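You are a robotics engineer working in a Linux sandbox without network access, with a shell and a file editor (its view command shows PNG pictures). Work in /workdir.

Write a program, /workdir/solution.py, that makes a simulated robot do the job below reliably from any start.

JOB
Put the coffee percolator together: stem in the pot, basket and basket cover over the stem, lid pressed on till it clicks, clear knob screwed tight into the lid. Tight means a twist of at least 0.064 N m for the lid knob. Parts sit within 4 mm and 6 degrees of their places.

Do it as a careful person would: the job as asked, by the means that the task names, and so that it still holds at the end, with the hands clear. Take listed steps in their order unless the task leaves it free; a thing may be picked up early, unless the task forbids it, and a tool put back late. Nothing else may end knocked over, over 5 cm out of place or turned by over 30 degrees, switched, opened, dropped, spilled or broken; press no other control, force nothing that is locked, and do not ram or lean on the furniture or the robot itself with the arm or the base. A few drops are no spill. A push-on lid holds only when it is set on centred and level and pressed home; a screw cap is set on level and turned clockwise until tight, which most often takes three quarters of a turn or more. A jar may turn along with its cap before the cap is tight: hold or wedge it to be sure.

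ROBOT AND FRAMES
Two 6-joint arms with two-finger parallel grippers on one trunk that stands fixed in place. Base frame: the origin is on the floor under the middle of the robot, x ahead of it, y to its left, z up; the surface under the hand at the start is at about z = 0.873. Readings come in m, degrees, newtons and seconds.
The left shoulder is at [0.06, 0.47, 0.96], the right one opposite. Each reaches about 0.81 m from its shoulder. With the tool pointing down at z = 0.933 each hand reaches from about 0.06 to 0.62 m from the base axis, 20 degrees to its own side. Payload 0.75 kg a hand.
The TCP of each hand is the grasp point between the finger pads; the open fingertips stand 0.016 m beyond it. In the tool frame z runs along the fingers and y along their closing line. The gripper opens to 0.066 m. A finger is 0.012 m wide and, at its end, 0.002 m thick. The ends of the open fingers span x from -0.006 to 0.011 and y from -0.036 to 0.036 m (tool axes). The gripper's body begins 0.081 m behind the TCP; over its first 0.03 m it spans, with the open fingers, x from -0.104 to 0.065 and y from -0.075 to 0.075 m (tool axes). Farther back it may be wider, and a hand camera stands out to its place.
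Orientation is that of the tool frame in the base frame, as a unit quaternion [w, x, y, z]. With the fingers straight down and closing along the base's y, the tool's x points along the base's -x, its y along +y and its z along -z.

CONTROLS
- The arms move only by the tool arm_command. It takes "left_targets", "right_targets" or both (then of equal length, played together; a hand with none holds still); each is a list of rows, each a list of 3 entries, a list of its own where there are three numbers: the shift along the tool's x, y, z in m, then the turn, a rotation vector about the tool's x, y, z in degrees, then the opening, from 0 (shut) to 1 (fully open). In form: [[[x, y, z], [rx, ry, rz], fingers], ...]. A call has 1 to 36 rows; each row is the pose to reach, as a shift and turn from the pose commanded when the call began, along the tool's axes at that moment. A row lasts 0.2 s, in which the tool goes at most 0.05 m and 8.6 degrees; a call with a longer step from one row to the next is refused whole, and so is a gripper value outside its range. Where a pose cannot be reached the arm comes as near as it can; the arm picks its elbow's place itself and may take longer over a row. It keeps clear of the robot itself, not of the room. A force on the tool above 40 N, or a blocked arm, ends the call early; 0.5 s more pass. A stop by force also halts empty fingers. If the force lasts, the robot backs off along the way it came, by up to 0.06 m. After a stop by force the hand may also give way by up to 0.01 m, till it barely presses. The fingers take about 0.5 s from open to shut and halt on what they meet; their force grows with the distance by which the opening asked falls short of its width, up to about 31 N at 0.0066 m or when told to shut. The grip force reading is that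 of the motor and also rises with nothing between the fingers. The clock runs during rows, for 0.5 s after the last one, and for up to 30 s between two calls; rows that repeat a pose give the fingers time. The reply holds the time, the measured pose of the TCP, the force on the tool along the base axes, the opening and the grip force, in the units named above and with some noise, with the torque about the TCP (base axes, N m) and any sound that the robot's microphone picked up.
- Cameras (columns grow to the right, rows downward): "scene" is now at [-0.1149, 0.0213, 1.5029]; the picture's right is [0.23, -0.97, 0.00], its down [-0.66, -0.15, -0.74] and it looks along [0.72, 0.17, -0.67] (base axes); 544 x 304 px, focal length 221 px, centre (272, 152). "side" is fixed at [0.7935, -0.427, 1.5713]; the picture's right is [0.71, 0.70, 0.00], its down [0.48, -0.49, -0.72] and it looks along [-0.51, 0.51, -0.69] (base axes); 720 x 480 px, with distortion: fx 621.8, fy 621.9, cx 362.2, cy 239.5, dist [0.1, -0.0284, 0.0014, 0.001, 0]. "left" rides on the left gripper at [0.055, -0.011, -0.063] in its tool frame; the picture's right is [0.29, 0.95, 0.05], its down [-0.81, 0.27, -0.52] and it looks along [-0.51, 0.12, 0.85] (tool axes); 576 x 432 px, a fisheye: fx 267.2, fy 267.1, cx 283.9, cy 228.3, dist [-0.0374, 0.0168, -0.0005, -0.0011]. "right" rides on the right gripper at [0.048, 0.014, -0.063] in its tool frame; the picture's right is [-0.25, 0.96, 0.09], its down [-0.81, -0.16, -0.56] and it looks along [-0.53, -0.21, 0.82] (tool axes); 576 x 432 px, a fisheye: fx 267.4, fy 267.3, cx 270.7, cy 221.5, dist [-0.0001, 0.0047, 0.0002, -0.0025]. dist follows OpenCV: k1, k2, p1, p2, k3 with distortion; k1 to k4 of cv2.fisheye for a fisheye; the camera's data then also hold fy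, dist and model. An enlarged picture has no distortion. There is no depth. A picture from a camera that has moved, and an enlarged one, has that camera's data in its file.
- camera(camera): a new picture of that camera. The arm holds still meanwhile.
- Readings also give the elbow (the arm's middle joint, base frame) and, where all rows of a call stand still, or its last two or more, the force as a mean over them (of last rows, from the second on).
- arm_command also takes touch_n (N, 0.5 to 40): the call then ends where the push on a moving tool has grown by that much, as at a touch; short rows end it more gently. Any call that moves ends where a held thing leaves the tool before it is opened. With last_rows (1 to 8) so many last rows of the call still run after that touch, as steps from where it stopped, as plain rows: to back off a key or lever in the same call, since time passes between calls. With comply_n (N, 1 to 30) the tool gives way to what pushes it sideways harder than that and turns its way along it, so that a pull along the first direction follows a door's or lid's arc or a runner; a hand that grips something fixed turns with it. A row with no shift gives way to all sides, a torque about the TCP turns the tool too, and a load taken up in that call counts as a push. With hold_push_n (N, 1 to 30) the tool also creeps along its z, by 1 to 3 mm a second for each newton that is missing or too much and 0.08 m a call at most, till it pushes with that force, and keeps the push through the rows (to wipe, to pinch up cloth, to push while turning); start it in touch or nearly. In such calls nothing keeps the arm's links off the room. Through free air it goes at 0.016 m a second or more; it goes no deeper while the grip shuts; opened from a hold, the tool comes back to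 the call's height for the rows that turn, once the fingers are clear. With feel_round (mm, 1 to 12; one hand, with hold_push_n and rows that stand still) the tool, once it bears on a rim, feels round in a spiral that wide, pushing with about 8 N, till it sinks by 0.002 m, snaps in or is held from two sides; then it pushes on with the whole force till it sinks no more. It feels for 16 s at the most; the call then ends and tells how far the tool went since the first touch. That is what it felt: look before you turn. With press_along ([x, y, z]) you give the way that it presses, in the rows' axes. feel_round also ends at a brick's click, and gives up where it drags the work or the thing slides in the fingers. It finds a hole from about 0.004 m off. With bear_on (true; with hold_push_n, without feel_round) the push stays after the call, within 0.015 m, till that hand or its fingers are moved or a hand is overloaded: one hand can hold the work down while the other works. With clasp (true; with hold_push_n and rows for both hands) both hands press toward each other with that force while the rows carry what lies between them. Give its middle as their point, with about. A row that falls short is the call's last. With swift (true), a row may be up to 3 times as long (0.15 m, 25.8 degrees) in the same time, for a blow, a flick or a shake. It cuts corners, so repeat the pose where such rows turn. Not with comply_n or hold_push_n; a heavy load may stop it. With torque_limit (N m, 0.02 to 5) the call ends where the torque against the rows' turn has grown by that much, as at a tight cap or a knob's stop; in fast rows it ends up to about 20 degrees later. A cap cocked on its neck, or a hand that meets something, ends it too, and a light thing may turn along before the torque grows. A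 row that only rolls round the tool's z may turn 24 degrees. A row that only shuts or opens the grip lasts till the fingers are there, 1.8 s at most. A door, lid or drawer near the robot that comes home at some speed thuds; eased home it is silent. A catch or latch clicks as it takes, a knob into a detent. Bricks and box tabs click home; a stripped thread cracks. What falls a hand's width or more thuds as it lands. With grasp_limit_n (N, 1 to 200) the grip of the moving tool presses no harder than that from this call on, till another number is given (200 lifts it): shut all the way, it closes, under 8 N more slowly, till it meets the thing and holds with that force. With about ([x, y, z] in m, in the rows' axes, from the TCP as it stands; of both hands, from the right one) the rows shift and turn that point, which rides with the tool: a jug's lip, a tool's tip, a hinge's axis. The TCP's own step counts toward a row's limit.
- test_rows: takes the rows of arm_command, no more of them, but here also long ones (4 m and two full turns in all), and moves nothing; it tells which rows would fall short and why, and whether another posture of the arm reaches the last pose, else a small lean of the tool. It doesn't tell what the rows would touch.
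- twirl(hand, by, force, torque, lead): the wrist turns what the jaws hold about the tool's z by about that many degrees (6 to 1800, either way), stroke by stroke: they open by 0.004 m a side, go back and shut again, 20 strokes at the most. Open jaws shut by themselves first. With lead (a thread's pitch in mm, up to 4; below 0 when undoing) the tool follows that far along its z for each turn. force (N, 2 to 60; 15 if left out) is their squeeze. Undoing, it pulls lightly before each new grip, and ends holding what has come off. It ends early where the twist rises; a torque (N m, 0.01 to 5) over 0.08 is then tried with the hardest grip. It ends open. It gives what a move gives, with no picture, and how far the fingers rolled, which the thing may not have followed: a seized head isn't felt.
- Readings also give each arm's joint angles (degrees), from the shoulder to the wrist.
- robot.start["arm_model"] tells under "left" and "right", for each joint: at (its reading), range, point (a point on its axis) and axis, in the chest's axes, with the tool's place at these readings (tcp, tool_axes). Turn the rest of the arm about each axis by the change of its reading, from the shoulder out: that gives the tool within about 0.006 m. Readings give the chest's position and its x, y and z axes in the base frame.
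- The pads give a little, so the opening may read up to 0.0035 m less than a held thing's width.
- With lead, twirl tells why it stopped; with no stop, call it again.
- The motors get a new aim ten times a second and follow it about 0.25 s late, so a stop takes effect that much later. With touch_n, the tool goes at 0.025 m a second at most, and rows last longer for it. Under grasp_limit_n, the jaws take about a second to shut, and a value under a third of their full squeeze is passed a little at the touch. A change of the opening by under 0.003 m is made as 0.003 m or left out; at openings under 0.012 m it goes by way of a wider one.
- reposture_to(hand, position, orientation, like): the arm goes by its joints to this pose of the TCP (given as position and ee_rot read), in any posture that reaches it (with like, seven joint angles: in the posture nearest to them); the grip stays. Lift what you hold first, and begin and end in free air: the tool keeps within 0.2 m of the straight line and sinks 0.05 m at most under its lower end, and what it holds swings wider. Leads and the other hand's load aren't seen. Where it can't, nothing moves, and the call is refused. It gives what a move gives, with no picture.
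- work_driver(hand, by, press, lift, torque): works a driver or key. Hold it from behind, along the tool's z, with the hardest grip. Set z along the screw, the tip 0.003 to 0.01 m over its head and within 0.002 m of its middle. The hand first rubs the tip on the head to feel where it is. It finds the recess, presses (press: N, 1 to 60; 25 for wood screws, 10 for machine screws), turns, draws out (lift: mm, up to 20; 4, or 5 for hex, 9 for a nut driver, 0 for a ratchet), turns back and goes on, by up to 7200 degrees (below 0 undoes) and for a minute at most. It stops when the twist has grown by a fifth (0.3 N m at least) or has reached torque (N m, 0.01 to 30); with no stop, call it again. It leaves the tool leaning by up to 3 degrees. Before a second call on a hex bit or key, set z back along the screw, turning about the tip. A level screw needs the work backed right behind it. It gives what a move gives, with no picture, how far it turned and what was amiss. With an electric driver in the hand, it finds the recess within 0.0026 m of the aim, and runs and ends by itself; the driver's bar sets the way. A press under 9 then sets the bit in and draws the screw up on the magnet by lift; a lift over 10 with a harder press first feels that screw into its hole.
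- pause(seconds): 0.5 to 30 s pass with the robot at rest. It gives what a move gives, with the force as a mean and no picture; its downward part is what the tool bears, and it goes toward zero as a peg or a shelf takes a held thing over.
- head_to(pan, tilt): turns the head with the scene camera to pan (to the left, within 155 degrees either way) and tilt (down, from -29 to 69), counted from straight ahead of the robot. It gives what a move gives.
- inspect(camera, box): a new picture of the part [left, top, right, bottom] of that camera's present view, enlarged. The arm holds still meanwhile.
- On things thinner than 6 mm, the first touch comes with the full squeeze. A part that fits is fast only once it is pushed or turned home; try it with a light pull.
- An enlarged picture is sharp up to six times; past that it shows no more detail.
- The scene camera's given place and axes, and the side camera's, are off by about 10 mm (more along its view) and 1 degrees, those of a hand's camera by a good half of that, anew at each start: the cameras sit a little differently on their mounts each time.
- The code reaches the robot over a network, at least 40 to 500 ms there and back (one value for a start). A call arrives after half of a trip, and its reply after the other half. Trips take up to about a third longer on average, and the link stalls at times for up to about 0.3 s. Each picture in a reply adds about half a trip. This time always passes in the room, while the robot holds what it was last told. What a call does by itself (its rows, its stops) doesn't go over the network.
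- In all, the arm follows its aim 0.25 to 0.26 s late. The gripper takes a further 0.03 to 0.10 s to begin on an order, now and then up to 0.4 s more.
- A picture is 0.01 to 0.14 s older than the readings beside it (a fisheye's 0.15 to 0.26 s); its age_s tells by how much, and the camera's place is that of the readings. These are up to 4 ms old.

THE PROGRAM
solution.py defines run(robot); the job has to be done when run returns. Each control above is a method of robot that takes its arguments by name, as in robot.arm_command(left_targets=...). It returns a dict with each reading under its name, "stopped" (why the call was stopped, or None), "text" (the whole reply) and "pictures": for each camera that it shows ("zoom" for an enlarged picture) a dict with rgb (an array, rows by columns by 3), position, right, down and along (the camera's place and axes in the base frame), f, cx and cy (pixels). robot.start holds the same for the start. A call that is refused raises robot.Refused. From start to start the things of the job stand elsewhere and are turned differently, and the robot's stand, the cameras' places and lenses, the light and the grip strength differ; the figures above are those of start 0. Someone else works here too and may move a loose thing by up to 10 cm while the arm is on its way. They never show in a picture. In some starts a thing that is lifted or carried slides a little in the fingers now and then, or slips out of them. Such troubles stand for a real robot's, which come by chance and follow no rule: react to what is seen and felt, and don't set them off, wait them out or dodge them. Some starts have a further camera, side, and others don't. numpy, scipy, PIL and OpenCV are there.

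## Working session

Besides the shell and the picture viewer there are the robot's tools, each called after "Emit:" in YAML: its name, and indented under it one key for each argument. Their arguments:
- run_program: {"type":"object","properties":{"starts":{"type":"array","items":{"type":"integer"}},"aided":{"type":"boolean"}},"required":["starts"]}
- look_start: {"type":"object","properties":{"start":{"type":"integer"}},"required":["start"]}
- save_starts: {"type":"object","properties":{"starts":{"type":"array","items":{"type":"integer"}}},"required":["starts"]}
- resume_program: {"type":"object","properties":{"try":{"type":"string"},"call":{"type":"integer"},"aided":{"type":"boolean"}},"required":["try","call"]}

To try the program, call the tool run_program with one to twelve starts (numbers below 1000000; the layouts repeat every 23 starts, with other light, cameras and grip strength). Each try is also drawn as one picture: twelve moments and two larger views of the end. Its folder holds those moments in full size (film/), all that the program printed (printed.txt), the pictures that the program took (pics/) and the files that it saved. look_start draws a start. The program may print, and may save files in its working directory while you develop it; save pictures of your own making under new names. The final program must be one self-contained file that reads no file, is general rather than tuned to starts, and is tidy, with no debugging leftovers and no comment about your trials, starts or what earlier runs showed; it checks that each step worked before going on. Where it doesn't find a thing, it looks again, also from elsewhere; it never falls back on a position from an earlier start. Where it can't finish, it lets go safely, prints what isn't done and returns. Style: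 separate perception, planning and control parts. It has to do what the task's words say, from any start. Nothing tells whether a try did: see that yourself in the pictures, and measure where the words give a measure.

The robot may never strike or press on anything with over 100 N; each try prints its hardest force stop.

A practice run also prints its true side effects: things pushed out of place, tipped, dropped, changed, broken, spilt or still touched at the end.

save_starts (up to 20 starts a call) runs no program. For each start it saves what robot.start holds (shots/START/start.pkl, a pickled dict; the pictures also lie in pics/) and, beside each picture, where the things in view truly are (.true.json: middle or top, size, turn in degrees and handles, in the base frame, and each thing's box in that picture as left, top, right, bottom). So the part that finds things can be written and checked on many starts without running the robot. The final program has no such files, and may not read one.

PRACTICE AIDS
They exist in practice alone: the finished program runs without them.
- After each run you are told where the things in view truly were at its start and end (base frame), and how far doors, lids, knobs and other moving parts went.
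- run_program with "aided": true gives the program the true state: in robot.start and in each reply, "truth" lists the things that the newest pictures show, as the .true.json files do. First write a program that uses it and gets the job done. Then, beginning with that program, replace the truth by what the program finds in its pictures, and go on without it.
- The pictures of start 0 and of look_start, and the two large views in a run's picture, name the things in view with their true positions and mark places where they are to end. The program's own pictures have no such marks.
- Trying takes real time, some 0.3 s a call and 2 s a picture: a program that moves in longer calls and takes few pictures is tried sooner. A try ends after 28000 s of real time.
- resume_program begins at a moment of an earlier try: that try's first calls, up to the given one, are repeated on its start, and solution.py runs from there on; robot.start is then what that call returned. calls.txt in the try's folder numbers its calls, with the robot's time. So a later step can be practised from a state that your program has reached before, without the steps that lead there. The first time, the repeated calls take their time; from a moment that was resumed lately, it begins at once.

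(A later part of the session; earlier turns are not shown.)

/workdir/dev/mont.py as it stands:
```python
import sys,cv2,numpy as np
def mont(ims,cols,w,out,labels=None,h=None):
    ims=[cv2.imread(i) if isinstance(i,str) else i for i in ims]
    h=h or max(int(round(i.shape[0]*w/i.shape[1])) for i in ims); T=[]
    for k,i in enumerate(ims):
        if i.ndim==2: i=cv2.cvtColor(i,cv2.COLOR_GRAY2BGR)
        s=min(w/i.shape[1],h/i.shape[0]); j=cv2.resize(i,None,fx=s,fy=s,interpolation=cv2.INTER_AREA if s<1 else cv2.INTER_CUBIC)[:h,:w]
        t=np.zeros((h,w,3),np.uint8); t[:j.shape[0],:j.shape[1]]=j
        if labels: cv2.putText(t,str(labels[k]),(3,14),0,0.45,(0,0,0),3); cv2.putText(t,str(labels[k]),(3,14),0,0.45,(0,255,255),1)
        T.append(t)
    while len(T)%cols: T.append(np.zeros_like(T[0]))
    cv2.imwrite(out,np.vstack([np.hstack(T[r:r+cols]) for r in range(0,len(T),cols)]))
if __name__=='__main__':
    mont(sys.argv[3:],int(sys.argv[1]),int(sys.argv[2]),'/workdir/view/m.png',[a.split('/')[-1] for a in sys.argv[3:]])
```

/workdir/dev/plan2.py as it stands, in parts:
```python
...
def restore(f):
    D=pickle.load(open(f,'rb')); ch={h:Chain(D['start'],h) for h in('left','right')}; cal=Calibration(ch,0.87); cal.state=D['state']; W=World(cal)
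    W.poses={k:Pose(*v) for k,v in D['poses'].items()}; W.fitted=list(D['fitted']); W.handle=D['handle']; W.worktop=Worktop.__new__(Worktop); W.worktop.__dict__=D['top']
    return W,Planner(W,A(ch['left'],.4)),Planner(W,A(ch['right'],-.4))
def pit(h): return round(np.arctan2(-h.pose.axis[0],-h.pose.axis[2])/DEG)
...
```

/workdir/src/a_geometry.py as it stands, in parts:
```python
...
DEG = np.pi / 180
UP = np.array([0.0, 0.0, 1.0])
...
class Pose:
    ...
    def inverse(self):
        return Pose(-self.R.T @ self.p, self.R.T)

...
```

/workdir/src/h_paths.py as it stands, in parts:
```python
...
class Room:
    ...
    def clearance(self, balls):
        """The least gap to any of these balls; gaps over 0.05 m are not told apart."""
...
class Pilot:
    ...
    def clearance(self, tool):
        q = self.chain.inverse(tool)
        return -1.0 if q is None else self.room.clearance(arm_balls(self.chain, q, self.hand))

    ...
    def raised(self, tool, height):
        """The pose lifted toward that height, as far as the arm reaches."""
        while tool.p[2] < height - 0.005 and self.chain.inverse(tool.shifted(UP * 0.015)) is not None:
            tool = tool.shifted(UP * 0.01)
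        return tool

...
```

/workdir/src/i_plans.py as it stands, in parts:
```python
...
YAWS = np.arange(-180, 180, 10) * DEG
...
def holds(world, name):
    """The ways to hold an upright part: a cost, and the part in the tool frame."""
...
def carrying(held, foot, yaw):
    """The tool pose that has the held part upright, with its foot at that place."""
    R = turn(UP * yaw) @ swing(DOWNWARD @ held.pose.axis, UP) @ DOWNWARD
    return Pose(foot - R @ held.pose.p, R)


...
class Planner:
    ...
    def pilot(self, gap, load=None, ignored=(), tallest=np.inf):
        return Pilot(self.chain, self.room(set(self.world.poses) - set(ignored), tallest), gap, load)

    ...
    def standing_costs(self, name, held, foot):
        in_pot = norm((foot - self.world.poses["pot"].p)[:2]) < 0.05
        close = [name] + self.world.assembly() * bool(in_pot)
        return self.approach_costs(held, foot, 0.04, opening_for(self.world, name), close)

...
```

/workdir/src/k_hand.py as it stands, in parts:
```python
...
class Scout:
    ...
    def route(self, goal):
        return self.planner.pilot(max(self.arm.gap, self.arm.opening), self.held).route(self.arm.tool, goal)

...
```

View /workdir/view/m.png

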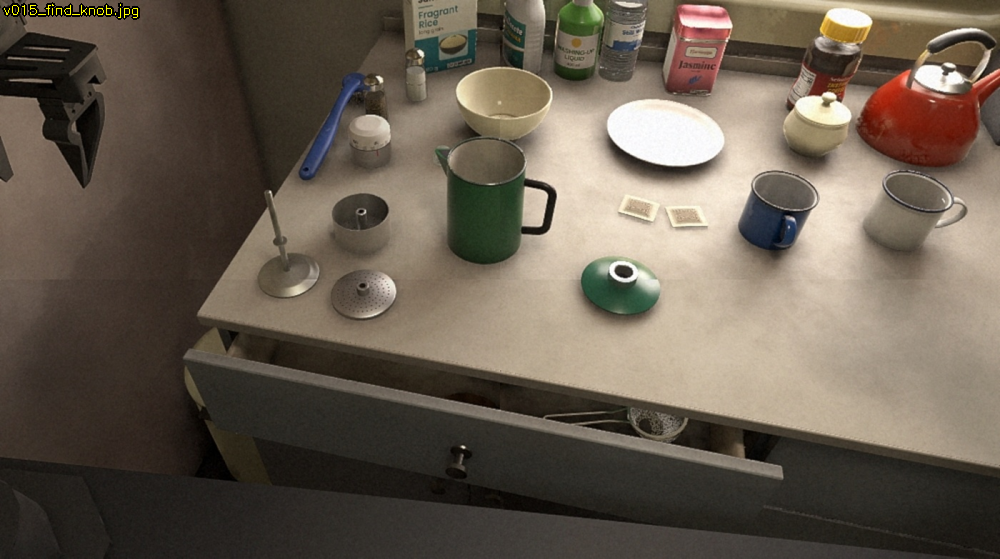

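```bash
cd /workdir && for p in stem basket cover lid knob; do echo $p $(for f in runs/02[79]*/log.txt; do awk -v p=$p '/SET_IN/{c=$NF} /lower/&&c==p{print}' $f | sed -E 's/.*lower (.).*miss \[ *([^]]*)\].*/\1 \2/' | awk '{printf "%s%s ", $1=="F"?"F":"", $4}'; done); done; grep -n "" runs/029_start93/log.txt | sed -n '53,100p' | cut -d: -f2- | cut -c1-130
```

```text
stem -0.5 -1.5 0.4 -0.1 1.5 0.4 -0.8 -4. -1.1 -0.1 -0.4 F-6.3 -1.4 -0.3 -1. -0.1
basket 3.2 0.2 0.1 2.7 0.8 1.4 0.7 2.3 1.6 0.3 -0.3 0.3 0.8 -1.9 1.6
cover -0.4 -0.4 -0.2 0.3 1.3 -0.1 0. -0.2 -0.3 -0.5 -0.3 -1. 0.4 -0.2 -0.6
lid -1.2 -1.1 -1.9 -0.6 -0.8 -1.2 -2. -1.8 -1.6 -1.3 -1. F-5.6 F-5.3 F-8. F-5.9 -1.5 -1.3 -1.6 -1.3
knob 0.3 -1.5 -2.1 -1.3 0.4 -1.4 0. -0.6 -0.8 0.1 -0.4 -1. 0.5 -0.9
[60 144s] SEEK  pot
[60 144s] FACE left [436.1 104.  936.4] pot
[62 152s]   v20 find pot left rests 1 lk 1.29 [429.2  75.9 866. ] 1.00
[62 152s] TAKE left stem 1.2217304763960306
[64 157s]   v21 stem sc 0.75 sh 0.25 lk 0.00 r15 d [-0.7 -0.6 -0.2] tilt [0.3 0.6]
[65 159s]   settle [-0.  -0.1 -1.6]
[68 164s]   settle [-0.7 -0.1  0.7]
[70 167s]   took gap 6.7 pitch 35 q [ 50.5  15.3  86.6 -29.   98.7 121.1]
[72 168s]   v22 stem sc 0.80 sh 0.29 lk 0.00 r8 d [ 1.4  0.2 -0.1] tilt [-0.3 -0.3]
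[72 168s] SET_IN left stem
[74 176s]   v23 pot sc 0.91 sh 0.75 lk 1.57 r15 d [ 0.7 -0.4  0.1] tilt [-0.   0.1]
[74 176s]   aim [  0.    0.  139.7] potz -0.2
[76 180s]   v24 stem sc 0.80 sh 0.28 lk 0.00 r8 d [-2.4  1.8  1.6] tilt [ 1.2 -1. ]
[80 187s]   settle [-0.4  0.9  1.5]
[87 196s]   settle [ 0.3 -0.7 -1.2]
[88 198s]   lower False miss [-2.2  3.2 -6.3] depth 136.1 q [45.9 11.7 91.3  4.9 41.1 -6.9]
[90 203s]   v25 stem sc 0.88 sh 0.27 lk 0.00 r8 d [-0.1  0.4 -1.2] tilt [-0.   0.6]
[97 214s]   settle [ 1.  -0.8 -1.1]
[104 224s]   settle [0.8 0.5 0. ]
[105 225s]   lower True miss [-3.1 -0.1 -1.4] depth 136.1 q [45.8 12.2 90.9  4.5 42.  -6.5]
[105 225s] LET_GO left 0.06
[107 230s] SEATED left stem
[108 230s]   v26 pot sc 0.92 sh 0.54 lk 1.54 r15 d [-0.2  0.5 -0. ] tilt [0.1 0.1]
[109 230s]   v27 stem sc 0.86 sh 0.21 lk 0.00 r8 d [-0.4  1.1  1.2] tilt [ 0.4 -0.2]
[109 230s]   seated stem True
[109 230s] TAKE left basket -1.3962634015954636
[111 236s]   v28 basket sc 0.87 sh 0.88 lk 1.52 r15 d [ 0.1  0.8 -0.7] tilt [0.2 0.2]
[112 238s]   settle [ 0.7  1.3 -0.7]
[117 245s]   settle [ 0.1 -0.2 -1.4]
[119 247s]   took gap 12.2 pitch 20 q [ 22.4  26.6  82.2  21.7  63.4 -67.1]
[121 249s]   v29 basket sc 0.92 sh 0.70 lk 1.57 r8 d [ 0.   0.1 -0.1] tilt [0.5 0.2]
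[121 249s] SET_IN left basket
[123 257s]   v30 pot sc 0.86 sh 0.37 lk 1.33 r15 d [-0.1 -0.1 -0.3] tilt [ 0.  -0.1]
[124 257s]   v31 stem sc 0.74 sh 0.44 lk 1.19 r5 d [-0.3 -0.5  0.7] tilt [-0.1  0.1]
[124 257s]   aim [  1.   -0.2 151.9] potz -0.3
[126 261s]   v32 basket sc 0.89 sh 0.70 lk 1.53 r8 d [ 0.5  0.  -0.4] tilt [ 0.1 -0.4]
[129 264s]   settle [-0.2  0.1 -0.6]
[131 267s]   settle [-0.1  0.2  0.3]
[133 273s]   lower True miss [-1.7  1.7  0.3] depth 82.3 q [46.3 22.6 74.9  2.6 63.8 -5.1]
[133 273s] LET_GO left 0.06
[135 278s] SEATED left basket
[136 278s]   v33 pot sc 0.88 sh 0.43 lk 1.33 r15 d [ 0.5 -0.4 -0.1] tilt [0.  0.2]
[137 278s]   v34 basket sc 0.86 sh 0.71 lk 1.50 r8 d [ 1.3 -1.4  0.4] tilt [0.1 0.1]
[137 278s]   seated basket True
[137 278s] SEEK  cover
[142 284s]   v35 find cover scene rests 1 lk 1.32 [345.  121.5 864.1] 1.00
[142 284s] TAKE left cover 2.792526803190927
[144 295s]   v36 cover sc 0.91 sh 0.78 lk 1.59 r15 d [ 0.3 -0.3  0.2] tilt [0.3 0. ]
```

```bash
cd /workdir && awk '/TAKE left lid/{p=1} p' runs/029_start93/log.txt | head -42 | cut -c1-130; head -30 runs/029_start93/log.txt | cut -c1-110 | grep -E " v[0-9]+ [a-z]+ sc"
```

```text
[211 431s] TAKE left lid -1.0471975511965976
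[214 440s]   v53 lid sc 0.86 sh 0.92 lk 1.51 r15 d [19.2 -1.2 -0.3] tilt [-0.1  0.2]
[216 442s]   v54 lid sc 0.91 sh 0.83 lk 1.56 r15 d [-0.4 -0.  -0.2] tilt [-0.1  0.3]
[217 444s]   settle [-0.6  0.4  0.3]
[222 451s]   settle [ 1.1 -1.2  1.1]
[224 454s]   took gap 36.5 pitch 35 q [57.1 46.3 53.   4.3 48.  -5.7]
[226 455s]   v55 lid sc 0.85 sh 0.84 lk 1.49 r8 d [ 0.1 -1.2  0.3] tilt [-0. -0.]
[226 455s] SET_IN left lid
[228 462s]   v56 pot sc 0.86 sh 0.38 lk 1.28 r15 d [19.5 -2.3  1.6] tilt [-0.  -0.1]
[230 464s]   v57 pot sc 0.88 sh 0.32 lk 0.00 r15 d [ 0.1 -0.4 -0.3] tilt [ 0.2 -0. ]
[230 464s]   aim [  0.    0.  139.7] potz 0.2
[232 468s]   v58 lid sc 0.81 sh 0.81 lk 1.41 r8 d [-0.4  0.1 -5. ] tilt [ 1.7 -2. ]
[233 470s]   settle [ 0.4  0.1 -0.9]
[236 474s]   settle [ 0.4 -0.   1.6]
[237 476s]   lower False miss [-2.3  1.2 -5.6] depth 8.0 q [ 38.2  -7.2 108.2  12.2  43.8 -18.6]
[239 478s]   v59 lid sc 0.80 sh 0.80 lk 1.40 r8 d [ 0.8 -0.7  0.1] tilt [-2.1  2.4]
[240 481s]   settle [-0.8 -0.3 -1.7]
[243 485s]   settle [-0.3 -0.1  0.3]
[244 488s]   lower False miss [-0.7  3.2 -5.3] depth 8.0 q [ 38.9  -6.1 105.9  10.6  47.6 -16.5]
[246 490s]   v60 lid sc 0.79 sh 0.76 lk 1.41 r8 d [ 0.6 -0.8  0.8] tilt [-1.  3.]
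[248 494s]   settle [-0.5 -0.1  2. ]
[250 496s]   settle [-0.1  0.1 -0.3]
[251 498s]   lower False miss [-1.3  4.9 -8. ] depth 8.0 q [ 39.8  -4.1 102.2   8.   51.8 -14.2]
[253 500s]   v61 lid sc 0.80 sh 0.76 lk 1.43 r8 d [-0.4 -0.3 -0.1] tilt [0.1 0.6]
[254 503s]   settle [-0.6  0.1  0.1]
[261 511s]   settle [-0.8  0.2  0.2]
[262 513s]   lower False miss [-0.7  3.8 -5.9] depth 8.0 q [ 39.8  -4.3 102.7   7.1  51.4 -13.7]
[264 516s]   v62 lid sc 0.79 sh 0.75 lk 1.43 r8 d [ 1.2 -1.   0.5] tilt [-2.6  2.6]
[266 520s]   settle [0.8 0.7 1.4]
[269 523s]   settle [0.5 0.3 1.9]
[270 525s]   lower True miss [-1.   1.5 -1.5] depth 8.0 q [ 39.9  -1.9  99.1   5.7  57.6 -12.5]
[270 525s] PRESS_HOME left
[273 530s] !! snap None
[274 531s] LET_GO left 0.06
[276 535s] SEATED left lid
[277 535s]   v63 lid sc 0.85 sh 0.77 lk 1.53 r8 d [-0.7  1.3  0.2] tilt [0.1 0.2]
[277 535s]   seated lid True
[277 535s] TAKE left knob -0.6981317007977318
[279 541s]   v64 knob sc 0.63 sh 1.00 lk 0.26 r15 d [ 0.9  0.2 -1.3] tilt [0.1 0.1]
[282 547s]   settle [-0.5  0.5  0. ]
[286 554s]   settle [ 0.4 -0.1 -0.3]
[288 557s]   took gap 29.8 pitch 15 q [60.6 35.9 69.  -4.  62.4 21.4]
[14 23s]   v1 stem sc 0.81 sh 0.98 lk 1.35 r50 d [-8.  17.5  4.1] tilt [ 2.8 -0.3]
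[15 23s]   v2 cover sc 0.73 sh 0.83 lk 1.37 r33 d [-3.7 -2.4 -3.7] tilt [-0.6  0.1]
[16 23s]   v3 basket sc 0.89 sh 1.00 lk 1.55 r30 d [-1.7  0.3  1.4] tilt [0.1 0.5]
[18 31s]   v4 cover sc 0.82 sh 1.00 lk 1.49 r24 d [ 0.8 -2.  -0.2] tilt [0.4 0.8]
[19 31s]   v5 stem sc 0.67 sh 1.00 lk 1.07 r15 d [ 0.5 -0.8 -0.6] tilt [0.2 0.3]
[21 37s]   v6 basket sc 0.85 sh 1.00 lk 1.47 r18 d [-0.5 -1.7  1.4] tilt [0.1 0.5]
[22 37s]   v7 stem sc 0.89 sh 0.57 lk 1.54 r15 d [0.8 0.6 0.1] tilt [-0.1  0.2]
[26 56s]   v8 pot sc 0.87 sh 0.99 lk 1.40 r20 d [ 1.2 -0.6  1.4] tilt [-0.4  0. ]
[27 56s]   v9 cover sc 0.78 sh 1.00 lk 1.42 r16 d [-0.   0.3 -0.4] tilt [0.2 0.2]
[29 61s]   v10 stem sc 0.72 sh 1.00 lk 1.23 r15 d [-0.4  0.8  1.8] tilt [ 0.1 -0.1]
[32 70s]   v11 cover sc 0.74 sh 1.00 lk 1.36 r16 d [-0.1  0.5 -0. ] tilt [0. 0.]
[33 70s]   v12 basket sc 0.80 sh 0.66 lk 1.44 r17 d [-0.3  0.1  0.4] tilt [-0.  -0.1]
[34 70s]   v13 pot sc 0.88 sh 0.96 lk 1.42 r19 d [-0.8  0.3  0.4] tilt [-0.1 -0.1]
```

```bash
cd /workdir && awk '/^\[144 /{p=1} /^\[214 /{p=0} p' runs/029_start93/log.txt | grep -v settle | cut -c1-125; python3 dev/mont.py 3 480 runs/029_start93/v05[3568]*.jpg runs/029_start93/v059*.jpg runs/029_start93/v035*.jpg
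```

```text
[144 295s]   v36 cover sc 0.91 sh 0.78 lk 1.59 r15 d [ 0.3 -0.3  0.2] tilt [0.3 0. ]
[148 301s]   took gap 14.7 pitch -30 q [  59.7   10.8  115.   -32.9   37.2 -116. ]
[150 302s]   v37 cover sc 0.90 sh 0.71 lk 1.54 r8 d [ 0.6  0.4 -0.2] tilt [-0.3  0.1]
[150 302s] SET_IN left cover
[152 308s]   v38 pot sc 0.97 sh 0.30 lk 0.00 r15 d [-0.2 -0.3  0.1] tilt [0.  0.1]
[153 308s]   v39 stem sc 0.83 sh 0.26 lk 0.00 r5 d [-0.5  0.2  2. ] tilt [ 0.2 -0.1]
[153 308s]   aim [  1.2  -1.2 151.7] potz -0.1
[155 312s]   v40 cover sc 0.93 sh 0.70 lk 1.62 r8 d [-0.2 -0.1  0.1] tilt [-0.2 -0.2]
[161 322s]   lower True miss [-0.6  1.2 -1. ] depth 40.7 q [  54.8   20.5   77.1  -22.3   64.3 -128.4]
[161 322s] LET_GO left 0.06
[163 326s] SEATED left cover
[164 326s]   v41 pot sc 0.90 sh 0.38 lk 1.28 r15 d [-0.2  0.1 -0.5] tilt [-0.3 -0.5]
[165 326s]   v42 cover sc 0.88 sh 0.65 lk 1.52 r8 d [ 0.9 -0.7  0.3] tilt [0.  0.1]
[165 326s]   seated cover True
[165 326s] DRAW_POT left [396.  172.  866.6]
[165 326s] TAKE left pot -1.9198621771937625
[167 332s]   v43 pot sc 0.82 sh 0.56 lk 1.36 r15 d [ 0.2 -0.3 -0.3] tilt [0.  0.3]
[175 343s]   took gap 3.5 pitch 10 q [ 45.7  24.1  66.3  11.   87.2 -65.7]
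[178 349s] LET_GO left
[181 353s]   v44 pot sc 0.81 sh 0.53 lk 1.31 r20 d [-0.7 -0.2  0.1] tilt [0.2 0.2]
[181 353s] RELOCATE  lid [391.8 173.1 866.7]
[182 364s] CALIBRATE right 4
[184 366s]   fingers 0.91
[186 368s]   fingers 0.85
[186 368s] FACE right [ 487.3 -179.8  883.7] lid
[188 372s]   v45 lid sc 0.89 sh 1.00 lk 1.52 r47 d [-9.8  4.1  4.6] tilt [-2.1  0.1]
[188 372s] FACE right [391.8 173.1 936.5] pot
[191 384s]   v46 pot sc 0.70 sh 0.80 lk 1.14 r37 d [-18.9   0.1   1.5] tilt [-0.2  0.3]
[191 384s] FACE right [ 467.4 -173.   883.5] lid
[193 390s]   v47 lid sc 0.90 sh 1.00 lk 1.59 r26 d [ 0.  -3.  -0.6] tilt [-0.   0.4]
[193 390s] FACE right [373.4 175.1 936. ] pot
[196 402s]   v48 pot sc 0.77 sh 0.81 lk 1.24 r35 d [-0.3 -0.4 -0.4] tilt [-0.  0.]
[196 402s] TAKE right lid -1.9198621771937625
[198 408s]   v49 lid sc 0.92 sh 0.95 lk 1.60 r15 d [-1.5 -2.  -2.4] tilt [0.5 0.4]
[202 413s]   took gap 36.8 pitch 0 q [ 35.6  31.9  72.5  -1.3  74.3 144.4]
[204 415s]   v50 lid sc 0.88 sh 0.87 lk 1.52 r8 d [0.8 1.2 0.4] tilt [0.4 0.2]
[204 415s] SET_DOWN right [ 404.  -100.   866.6]
[206 418s]   v51 lid sc 0.88 sh 0.84 lk 1.53 r8 d [ 0.3 -0.7 -0. ] tilt [-0.   0.1]
[207 421s] LET_GO right
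[210 425s]   v52 lid sc 0.90 sh 0.94 lk 1.58 r15 d [-0.3 -0.1 -0.7] tilt [0.4 0.1]
[211 431s] TAKE left lid -1.0471975511965976
```

View /workdir/view/m.png

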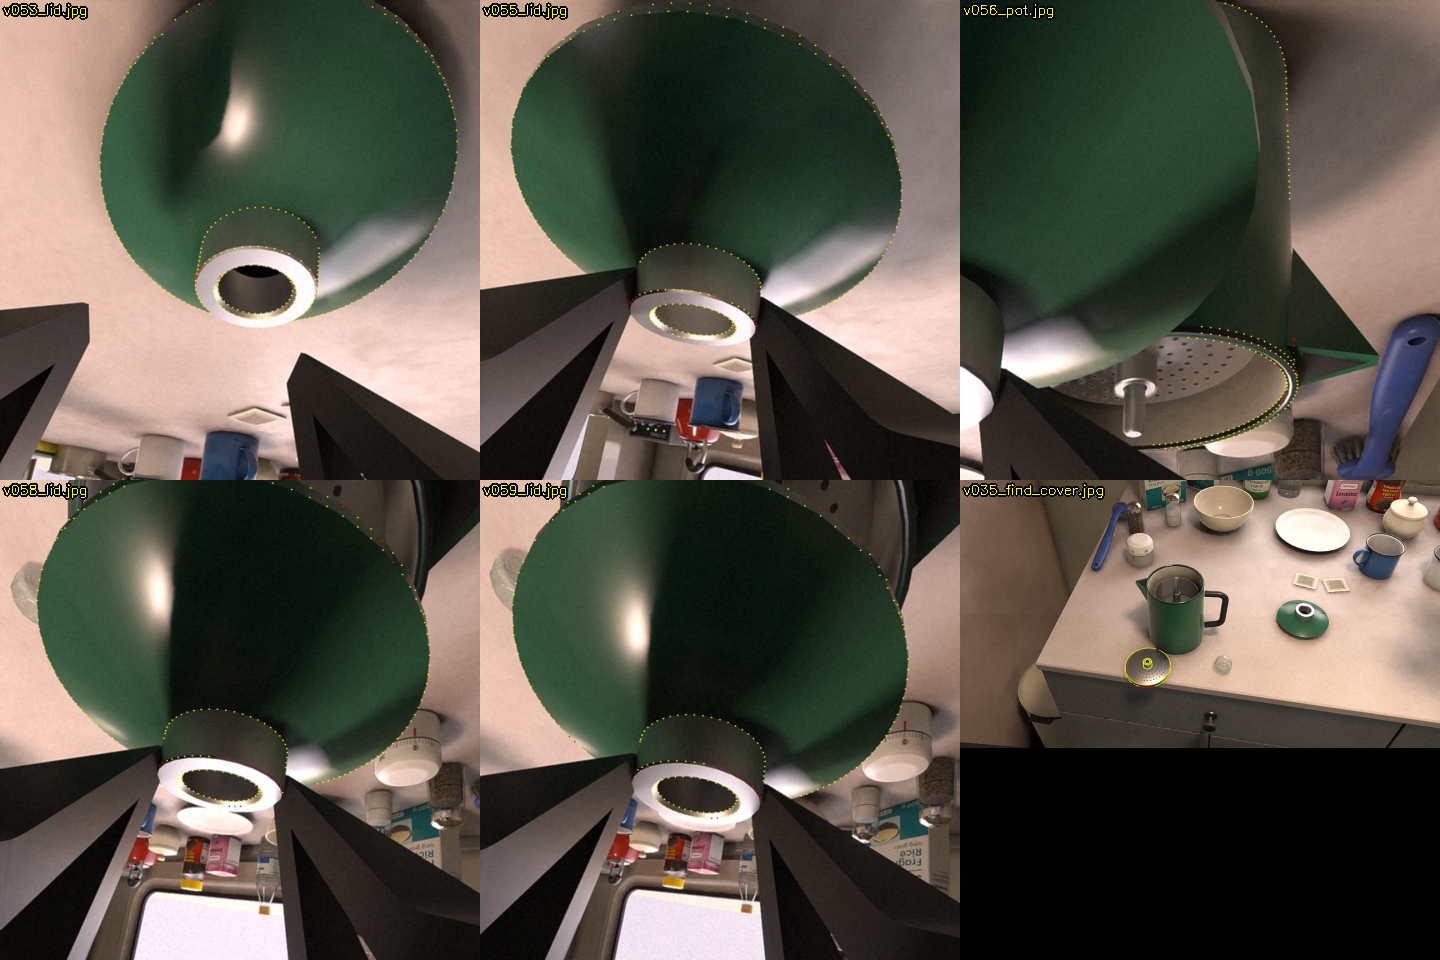

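```bash
cd /workdir/dev && cat > /tmp/e.py <<'E'
import sys; sys.path.insert(0,'/workdir/dev')
from plan2 import *
W,L,R=restore('/workdir/runs/029_start93/state_c036.pkl')
print({k:v.p for k,v in W.poses.items()},W.handle/DEG)
spot=np.array([0.38,-0.1,W.counter])
held=[h for c,h in holds(W,'cover') if pit(h)==-35][0]; y=-2.443460952792061
start=carrying(held,W.poses['cover'].p+UP*0.025,y); del W.poses['cover']; L.arm.q=L.chain.inverse(start)
c=L.standing_costs('cover',held,spot); print([(round(a/DEG),round(x,1)) for a,x in zip(YAWS,c) if x<99])
P=L.pilot(0.015,held)
for k in np.argsort(c)[:4]:
    g=carrying(held,spot+UP*0.025,YAWS[k]); t=time.time(); r=P.route(start,g); print(L.arm.q/DEG,L.chain.inverse(g)/DEG,P.clearance(start),P.clearance(g),r and len(r),time.time()-t, P.raised(g,2).p[2]-g.p[2],P.raised(start,2).p[2]-g.p[2])
E
python3 /tmp/e.py
```

```text
{'pot': array([0.508, 0.056, 0.867]), 'stem': array([0.377, 0.247, 0.867]), 'lid': array([ 0.487, -0.18 ,  0.867]), 'basket': array([0.51 , 0.216, 0.867]), 'cover': array([0.392, 0.109, 0.867]), 'knob': array([ 0.352, -0.018,  0.867])} -78.0
[(80, np.float64(1.4)), (90, np.float64(0.3)), (100, np.float64(0.2)), (110, np.float64(1.0)), (130, np.float64(0.6)), (140, np.float64(0.6)), (150, np.float64(1.0)), (160, np.float64(1.6)), (170, np.float64(3.5))]
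[ 61.735  33.667  74.871 -34.611  81.384 -69.867] [ 56.285  41.863  60.139  18.435  46.843 147.365] 0.030660658540914792 0.027876110019533207 None 0.5048725605010986 0.14000000000000012 0.2100000000000002
[ 61.735  33.667  74.871 -34.611  81.384 -69.867] [ 54.301  44.591  55.106  24.661  53.336 134.188] 0.030660658540914792 0.02844579991600513 None 0.4841773509979248 0.1200000000000001 0.2100000000000002
[ 61.735  33.667  74.871 -34.611  81.384 -69.867] [  65.337   42.157   59.598  -19.417   47.591 -145.428] 0.030660658540914792 0.026875090666145757 26 0.04522228240966797 0.14000000000000012 0.2100000000000002
[ 61.735  33.667  74.871 -34.611  81.384 -69.867] [  63.149   40.451   62.72   -11.015   43.072 -161.074] 0.030660658540914792 0.02787611001953316 27 0.04727363586425781 0.16000000000000014 0.2100000000000002
```

```bash
cd /workdir && grep -B4 -A8 -E "left the tool|has slipped" runs/0*/log.txt | grep -vE "settle" | sed 's/runs.//; s/.log.txt//' | cut -c1-165 | head -50; echo; grep -lE "left the tool" runs/0*/*.txt; echo slides; for f in runs/02[6-9]*/log.txt; do awk -v f=$(basename $(dirname $f)) '/ r8 d /{s=$0; sub(/.* d \[ */,"",s); split(s,a,/[] ]+/); if (a[1]^2+a[2]^2+a[3]^2>9) print f, $0}' $f; done | cut -c1-120
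```

```text
027_start5-[206 412s]   took gap 33.3 pitch 20 q [56.8 37.4 65.4 -4.5 57.7 20.3]
027_start5-[208 414s]   v54 lid sc 0.87 sh 0.80 lk 1.51 r8 d [ 0.3 -1.   0.2] tilt [-0.3  0.2]
027_start5-[208 414s] SET_IN left lid
027_start5:[209 416s] !! None stopped in row 4 (left hand): the held thing left the tool; the commanded pose is now the measured one
027_start5:[209 416s] TROUBLE the left arm was stopped: stopped in row 4 (left hand): the held thing left the tool; the commanded pose is now the measured one
027_start5-[209 416s] RECOVER 
027_start5-[211 419s] SEEK  lid
027_start5-[211 419s] FACE left [399.3 -16.8 886.9] lid
027_start5-[214 428s]   v55 find lid left rests 1 lk 1.31 [397.8 -20.5 871.4] 1.00
027_start5-[214 428s] TAKE left lid -1.2217304763960306
027_start5-[216 437s]   v56 lid sc 0.89 sh 1.00 lk 1.55 r15 d [ 0.1 -0.1 -2.4] tilt [-0.1  0. ]
027_start5-[221 444s]   took gap 33.3 pitch 20 q [ 53.   38.5  63.5   8.9  58.3 -18.1]
027_start5-[223 446s]   v57 lid sc 0.88 sh 0.80 lk 1.53 r8 d [ 1.3 -1.9  0.2] tilt [-0.3  0.4]
027_start5-[223 446s] SET_IN left lid
027_start5:[224 448s] !! None stopped in row 4 (left hand): the held thing left the tool; the commanded pose is now the measured one
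027_start5:[224 448s] TROUBLE the left arm was stopped: stopped in row 4 (left hand): the held thing left the tool; the commanded pose is now the measured one
027_start5-[224 448s] RECOVER 
027_start5-[226 452s] SEEK  lid
027_start5-[226 452s] FACE left [400.6 -22.7 886.9] lid
027_start5-[228 457s]   v58 find lid left rests 1 lk 1.51 [400.8 -27.3 870.5] 1.00
027_start5-[228 457s] TAKE left lid -1.0471975511965976
027_start5-[230 465s]   v59 lid sc 0.88 sh 1.00 lk 1.52 r15 d [ 0.2 -1.3 -1. ] tilt [-0.2  0.1]
--
029_start96-[148 289s]   took gap 35.1 pitch 20 q [56.9 38.  62.5  3.  58.3 -4.1]
029_start96-[150 291s]   v43 lid sc 0.83 sh 0.84 lk 1.48 r8 d [-0.5  0.1  0.2] tilt [0.1 0.1]
029_start96-[150 291s] SET_IN left lid
029_start96:[151 294s] !! None stopped in row 6 (left hand): the held thing left the tool; the commanded pose is now the measured one
029_start96:[151 294s] TROUBLE the left arm was stopped: stopped in row 6 (left hand): the held thing left the tool; the commanded pose is now the measured one
029_start96-[151 294s] RECOVER 
029_start96-[153 297s] SEEK  lid
029_start96-[153 297s] FACE left [384.2 -34.3 890.3] lid
029_start96-[155 304s]   v44 find lid left rests 1 lk 1.46 [401.3 -16.4 873.7] 1.00
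029_start96-[155 304s] TAKE left lid -0.6981317007977318
029_start96-[157 310s]   v45 lid sc 0.89 sh 1.00 lk 1.55 r15 d [-0.4 -0.4 -0.5] tilt [0.1 0.1]

runs/015_start4/printed.txt
runs/019_start4/printed.txt
runs/027_start5/log.txt
runs/029_start96/log.txt
slides
026_start10 [36 80s]   v14 stem sc 0.82 sh 0.24 lk 0.00 r8 d [-2.  -6.6  1.5] tilt [0.2 2.5]
027_start10 [194 393s]   v51 knob sc 0.51 sh 0.85 lk 0.00 r8 d [-2.5  2.1  0.1] tilt [-0.1  0.2]
027_start20 [64 168s]   v23 cover sc 0.64 sh 0.77 lk 1.16 r8 d [ 0.4 -0.5 -6.2] tilt [0.  0.2]
029_start101 [77 172s]   v24 stem sc 0.87 sh 0.33 lk 0.00 r8 d [-3.1  0.4  1.1] tilt [0.6 0.2]
029_start103 [183 358s]   v47 knob sc 0.52 sh 1.00 lk 0.00 r8 d [-5.5  8.9 18.4] tilt [-0.2  0.1]
029_start106 [54 118s]   v17 stem sc 0.77 sh 0.53 lk 1.28 r8 d [-4.3  2.8  3.9] tilt [0.4 0.2]
029_start93 [76 180s]   v24 stem sc 0.80 sh 0.28 lk 0.00 r8 d [-2.4  1.8  1.6] tilt [ 1.2 -1. ]
029_start93 [232 468s]   v58 lid sc 0.81 sh 0.81 lk 1.41 r8 d [-0.4  0.1 -5. ] tilt [ 1.7 -2. ]
029_start99 [239 456s]   v62 knob sc 0.53 sh 1.00 lk 0.00 r8 d [-4.2  7.4 19.3] tilt [-0.3  0.5]
```

```bash
cd /workdir && awk '/^\[230 /{p=1} p' runs/027_start5/log.txt | grep -v settle | head -12 | cut -c1-130; grep -B3 -A4 "v47 knob" runs/029_start103/log.txt | cut -c1-130; grep -B2 -A2 "v62 knob" runs/029_start99/log.txt | cut -c1-130;  python3 dev/mont.py 4 400 runs/027_start5/v055*.jpg runs/029_start96/v044*.jpg runs/029_start103/v047*.jpg runs/029_start99/v062*.jpg
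```

```text
[230 465s]   v59 lid sc 0.88 sh 1.00 lk 1.52 r15 d [ 0.2 -1.3 -1. ] tilt [-0.2  0.1]
[236 474s]   took gap 34.3 pitch 20 q [54.7 40.  60.7  4.1 59.  -4.9]
[238 476s]   v60 lid sc 0.85 sh 0.83 lk 1.49 r8 d [ 0.8  0.1 -0.2] tilt [-0.7  0.1]
[238 476s] SET_IN left lid
[240 483s]   v61 pot sc 0.86 sh 0.48 lk 1.34 r15 d [-0.   0.2 -0.3] tilt [-0.1  0. ]
[240 483s]   aim [  0.   0. 130.] potz -0.4
[242 487s]   v62 lid sc 0.81 sh 0.82 lk 1.47 r8 d [-0.4  0.  -0.2] tilt [ 0.8 -0.3]
[247 496s]   lower True miss [-0.9  0.4 -1.2] depth 7.5 q [28.6  3.5 93.2  2.5 62.4 -0.3]
[247 496s] PRESS_HOME left
[250 500s] !! snap None
[251 501s] LET_GO left 0.06
[253 505s] SEATED left lid
[179 354s] LET_GO left 0.06
[181 358s] SEATED left knob
[182 358s]   v46 lid sc 0.83 sh 0.84 lk 1.48 r15 d [-0.9 -0.1  0.2] tilt [-0.3 -0.1]
[183 358s]   v47 knob sc 0.52 sh 1.00 lk 0.00 r8 d [-5.5  8.9 18.4] tilt [-0.2  0.1]
[183 358s]   seated knob True
[183 358s] TURN_KNOB left
[185 367s]   v48 lid sc 0.76 sh 0.97 lk 1.39 r10 d [-0.3  0.3 -0.2] tilt [0.1 0.1]
[186 369s]   settle [-0.2 -0.5 -0.5]
[237 456s] SEATED left knob
[238 456s]   v61 lid sc 0.84 sh 0.99 lk 1.48 r15 d [ 0.1 -0.6 -0.2] tilt [-0.1 -0. ]
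[239 456s]   v62 knob sc 0.53 sh 1.00 lk 0.00 r8 d [-4.2  7.4 19.3] tilt [-0.3  0.5]
[239 456s]   seated knob True
[239 456s] TURN_KNOB left
```

View /workdir/view/m.png

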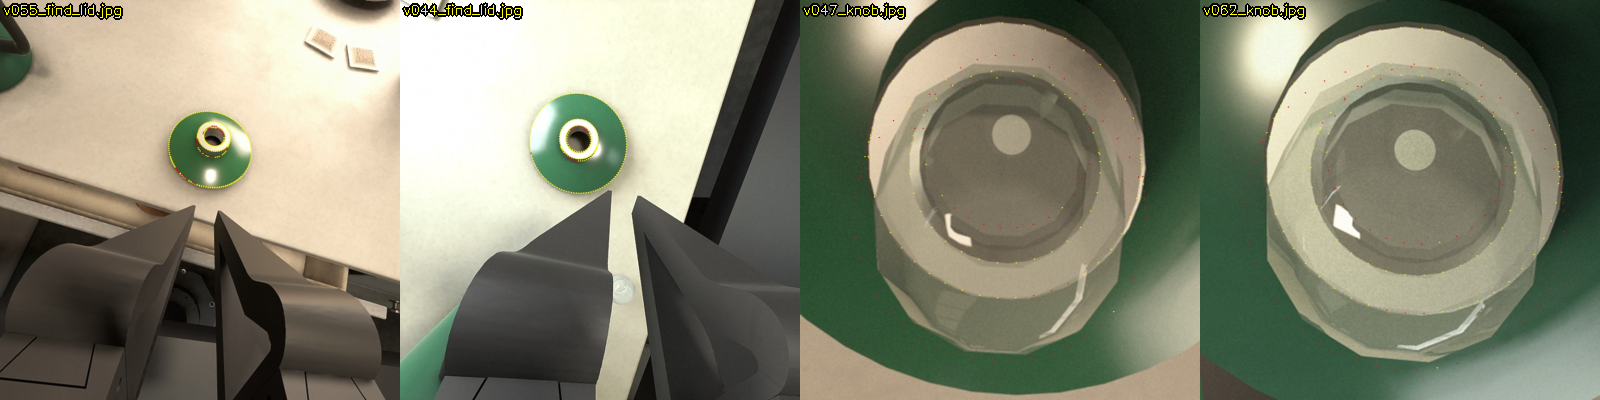

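```bash
cd /workdir && cat src/c_vision.py
```

```text
# ---------------------------------------------------------------------------
# Perception: fitting shapes to the edges in a picture
# ---------------------------------------------------------------------------

def camera_pose(picture):
    axes = np.c_[picture["right"], picture["down"], picture["along"]]
    return Pose(picture["position"], Rotation.from_matrix(axes).as_matrix())


def sample(image, pixels):
    return cv2.remap(image, pixels.astype(np.float32), None, cv2.INTER_LINEAR,
                     borderMode=cv2.BORDER_REPLICATE)


class View:
    """A picture without distortion, and the pose of its camera."""

    SLANTS = 12

    def __init__(self, picture, pose):
        self.rgb, self.focal, self.pose = picture["rgb"], picture["f"], pose
        self.centre = np.array([picture["cx"], picture["cy"]]) - 0.5
        self.size = np.array(self.rgb.shape[1::-1])
        self.image = cv2.GaussianBlur(self.rgb.astype(np.float32), (0, 0), 0.7)
        self._distances = None

    def project(self, points):
        local = self.pose.to_local(points)
        return local[..., :2] / np.maximum(local[..., 2:], 1e-4) * self.focal + self.centre

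    def ray(self, pixels):
        flat = (np.asarray(pixels, float) - self.centre) / self.focal
        return unit(flat @ self.pose.R[:, :2].T + self.pose.axis)

    def holds(self, pixels, margin=3):
        return np.all((pixels >= margin) & (pixels <= self.size - 1 - margin), axis=-1)

    def pixels_per_metre(self, point):
        return self.focal / max(self.pose.to_local(point)[2], 0.02)

    def trace(self, points, tangents):
        """Pixels of edge points, and the edges' normals in the picture."""
        pixels = self.project(points)
        along = unit(self.project(points + tangents * 1e-4) - pixels)
        return pixels, np.c_[-along[:, 1], along[:, 0]]

    def slant_of(self, normals):
        angle = np.arctan2(normals[:, 1], normals[:, 0])
        return np.rint(angle / np.pi * self.SLANTS).astype(int) % self.SLANTS

    def distances(self):
        """For each slant and pixel: how far the nearest edge of that slant is."""
        if self._distances is None:
            soft = cv2.GaussianBlur(self.image, (0, 0), 1.0)
            gx, gy = cv2.Sobel(soft, -1, 1, 0) / 8, cv2.Sobel(soft, -1, 0, 1) / 8
            third = np.full(3, 1 / 3, np.float32)
            a, b = (gx * gx - gy * gy) @ third, (2 * gx * gy) @ third
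            angle, strength = 0.5 * np.arctan2(b, a), np.sqrt(np.hypot(a, b))
            grid = np.dstack(np.indices(angle.shape, dtype=np.float32)[::-1])
            across = np.dstack([np.cos(angle), np.sin(angle)])
            beside = {k: sample(strength, grid + k * across) for k in (-3, -1, 1, 3)}
            edge = ((strength >= np.maximum(beside[-1], beside[1]))
                    & (strength - np.minimum(beside[-3], beside[3]) > 0.9))
            rows, columns = np.nonzero(edge)
            maps = np.ones((self.SLANTS,) + edge.shape, np.uint8)
            for k, plain in enumerate(maps):
                alike = abs(wrap(2 * (angle[edge] - k * np.pi / self.SLANTS))) < 2 * np.pi / self.SLANTS
                plain[rows[alike], columns[alike]] = 0
            self._distances = np.array([cv2.distanceTransform(m, cv2.DIST_L2, 3) for m in maps])
        return self._distances

    def agreement(self, pixels, slants, spread):
        """How well edges of these slants lie at these pixels; mere clutter counts less."""
        inside = self.holds(pixels, 0)
        x, y = np.moveaxis(np.rint(pixels * inside[..., None]).astype(int), -1, 0)
        along, across = [np.exp(-0.5 * (self.distances()[k, y, x].clip(0, 6 * spread) / spread) ** 2)
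                         for k in (slants, (slants + self.SLANTS // 2) % self.SLANTS)]
        return along * (1 - 0.4 * across) * inside

    def match(self, pixels, normals, spread):
        """Offset along each normal to the likeliest edge, and its weight from 0 to 1."""
        reach = int(np.ceil(3 * spread)) + 2
        steps = np.arange(-reach, reach + 1.0)
        line = pixels[:, None] + steps[None, :, None] * normals[:, None]
        along = np.c_[normals[:, 1], -normals[:, 0]][:, None]
        strip = sum(sample(self.image, line + k * along) for k in range(-2, 3)) / 5
        slope = np.sqrt((((strip[:, 2:] - strip[:, :-2]) / 2) ** 2).mean(axis=2))
        a, b, c = slope[:, :-2], slope[:, 1:-1], slope[:, 2:]
        peak = (b > a) & (b >= c)
        offset = steps[2:-2] + peak * 0.5 * (a - c) / np.minimum(a - 2 * b + c, -1e-6)
        weight = peak * b ** 4 / (b ** 4 + 1.6 ** 4) * np.exp(-0.5 * (offset / spread) ** 2)
        best = np.arange(len(pixels)), (weight * b ** 0.3).argmax(axis=1)
        return offset[best], weight[best]

    def open_outline(self, body, screens):
        """The body's edge points that are in the picture and behind none of the screens."""
        points, tangents = body.outline(self.pose.p)
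        shown = self.holds(self.project(points))
        for screen in screens:
            shown &= ~screen.hides(points, self.pose.p)
        return points[shown], tangents[shown], shown.mean() if len(shown) else 0.0


class Sighting(Body):
    """A body as fitted in one view.

    score: share of its open outline that lies on edges; shown: share of the outline that is open;
    weight: inverse covariance of a shift and turn of its pose.
    """

    def __init__(self, shape, pose, eye, score=0.0, shown=0.0, weight=None):
        super().__init__(shape, pose)
        self.eye, self.score, self.shown, self.weight = eye, score, shown, weight


def refine(view, body, screens, spread, tilt=3 * DEG, upright=UP):
    """Pulls a body onto the edges that lie within about spread pixels of its outline."""
    pose = body.pose
    for width in np.r_[spread, np.geomspace(max(spread, 1.2), 1.2, 9), 1.2]:
        points, tangents, shown = view.open_outline(Body(body.shape, pose), screens)
        if len(points) < 20:
            return Sighting(body.shape, pose, view.pose)
        pixels, normals = view.trace(points, tangents)
        offset, weight = view.match(pixels, normals, width)
        local = view.pose.to_local(points)
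        pull = np.c_[normals, -(normals * local[:, :2]).sum(1) / local[:, 2]] @ view.pose.R.T
        pull *= view.focal / local[:, 2:]
        J = np.c_[pull, np.cross(points - pose.p, pull)]
        stiffness = weight / (2 * width) ** 2
        H = J.T @ (J * stiffness[:, None])
        prior = np.diag([0.01 ** -2] * 3 + [tilt ** -2] * 3)
        prior[3:, 3:] += np.outer(pose.axis, pose.axis) * 1e4
        righting = np.r_[0, 0, 0, np.cross(pose.axis, upright)] / tilt ** 2
        pose = pose.nudged(np.linalg.solve(H + prior, J.T @ (stiffness * offset) + righting))
    return Sighting(body.shape, pose, view.pose, weight.mean(), shown, H)


def best_apart(places, scores, apart, count):
    """Indices of the best scores whose places lie some way apart."""
    scores, chosen = np.array(scores, float), []
    while len(chosen) < count and len(scores) and scores.max() > -np.inf:
        chosen.append(int(scores.argmax()))
        scores[norm(places - places[chosen[-1]]) < apart] = -np.inf
    return chosen


def lattice(*axes):
    return np.stack(np.meshgrid(*axes), axis=-1).reshape(-1, len(axes))


def search_shift(view, body, screens, steps, counts, keep):
    """The body at its best shifts, up to so many steps across and along the line of sight."""
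    points, tangents, _ = view.open_outline(body, screens)
    if len(points) < 20:
        return [body]
    stride = len(points) // 150 + 1
    points, tangents = points[::stride], tangents[::stride]
    slants = view.slant_of(view.trace(points, tangents)[1])
    pivot = body.at(body.shape.pivot)
    weight = np.exp(-abs((points - pivot) @ body.pose.axis) / 0.06)
    grid = lattice(*[np.arange(-count, count + 1) for count in counts])
    axes = swing(view.pose.axis, unit(pivot - view.pose.p)) @ view.pose.R
    shifts = (grid * steps) @ axes.T
    spread = max(1.2, 0.6 * steps[0] * view.pixels_per_metre(pivot))
    scores = view.agreement(view.project(points + shifts[:, None]), slants, spread) @ weight
    return [Body(body.shape, body.pose.shifted(shifts[i])) for i in best_apart(grid, scores, 1.9, keep)]


def search_tilt(view, body, screens, reach):
    """The body at its best tilt about its pivot."""
    points, tangents, _ = view.open_outline(body, screens)
    if len(points) < 20:
        return body
    pivot = body.at(body.shape.pivot)
    side = np.linspace(-reach, reach, 21)
    tilts = lattice(side, side, [0]) @ body.pose.R.T
    moved = points + np.cross(tilts[:, None], points - pivot)
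    spread = max(1.5, 0.05 * reach * body.shape.height * view.pixels_per_metre(pivot))
    scores = view.agreement(view.project(moved), view.slant_of(view.trace(points, tangents)[1]), spread)
    R = turn(tilts[scores.sum(axis=1).argmax()])
    return Body(body.shape, Pose(pivot + R @ (body.pose.p - pivot), R @ body.pose.R))


def locate(view, guess, screens, reach, tilt=3 * DEG, depth=None):
    """The best sighting of a body within reach, and within about twice tilt, of a guess."""
    step = np.clip(reach / 8, 1 * MM, 2.5 * MM)
    stretch = np.clip(0.7 * norm(guess.pose.p - view.pose.p) / guess.shape.radius, 1, 12)
    steps = step * np.array([1, 1, stretch])
    counts = np.ceil([reach, reach, reach if depth is None else depth] / steps)
    sightings = []
    for body in search_shift(view, guess, screens, steps, counts, 4):
        body = search_shift(view, body, screens, steps / 2.5, (3, 3, 3), 1)[0]
        if body.shape.height > 0.1:
            body = search_tilt(view, body, screens, 2 * tilt)
        spread = np.clip(1.2 * MM * view.pixels_per_metre(body.at(body.shape.pivot)), 2, 5)
        sightings.append(refine(view, body, screens, spread, tilt, guess.pose.axis))
    return max(sightings, key=lambda s: s.score * min(1.0, 0.7 + s.shown))
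```

```bash
cd /workdir && for f in runs/029*/log.txt runs/027_start{0,2,3}/log.txt; do grep -h twists $f | sed -E 's/.*twists [A-Za-z]+ [0-9]+ //' | tr -d ',\n'; echo; done | grep . | cut -c1-140; grep -B3 -A3 "left the tool" runs/019_start4/printed.txt | cut -c1-160
```

```text
[11 9 13 12 12 7 10 9 10 4 6 5 10 8 10 9][8 10 7 10 7 13 8 9 10 9 9 10 5 8 18 22][10 7 10 7 13 8 9 10 9 9 10 5 8 18 22 33]
[8 8 11 9 9 11 8 8 10 9 10 7 7 7 11 9][10 7 7 7 11 9 8 6 10 12 12 3 6 11 24 25]
[8 10 9 9 10 10 11 8 10 10 11 8 9 10 11 8][8 14 10 6 8 9 11 5 10 14 9 10 9 9 27 25]
[5 8 9 6 5 8 10 7 9 10 10 7 8 5 8 8][7 8 5 8 8 9 9 10 6 11 9 4 7 15 21 26]
[10 11 12 8 10 7 13 6 11 12 9 11 10 11 7 12][12 9 11 10 11 7 12 8 10 9 10 10 12 14 27 27]
[14 9 13 7 10 14 9 5 12 9 8 8 10 8 11 13][10 8 11 13 8 10 12 11 12 10 10 7 10 16 33 30]
[8 9 9 10 12 9 10 8 8 9 8 14 10 8 9 5][7 11 6 11 10 11 15 6 9 13 8 9 9 17 29 31]
[9 9 10 9 10 11 8 7 8 9 11 7 6 10 8 7][9 11 7 6 10 8 7 10 8 10 7 11 9 16 28 30]
[10 6 6 9 11 10 11 11 10 9 10 9 7 11 6 9][7 5 9 9 8 12 12 10 10 7 11 7 11 10 18 27][5 9 9 8 12 12 10 10 7 11 7 11 10 18 27 34]
[8 10 6 9 12 7 9 10 6 11 7 10 9 6 10 8][7 10 9 6 10 8 13 7 10 13 8 8 10 16 23 28]
[10 6 9 10 14 11 8 11 10 13 11 14 11 14 10 12][11 14 11 14 10 12 12 10 10 7 8 8 12 16 23 28]
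[7 8 7 10 7 7 9 8 9 9 10 11 10 12 12 10][9 9 10 11 10 12 12 10 8 11 7 5 6 18 31 29]
    ~~~~~~~~~^^^^^^^^^^^^^^^^^^^^^^^^
  File "solution.py", line 924, in send
    raise Trouble(f"the {self.side} arm was stopped: {self.reply['stopped']}")
<run_path>.Trouble: the left arm was stopped: stopped in row 7 (left hand): the held thing left the tool; the commanded pose is now the measured one
```

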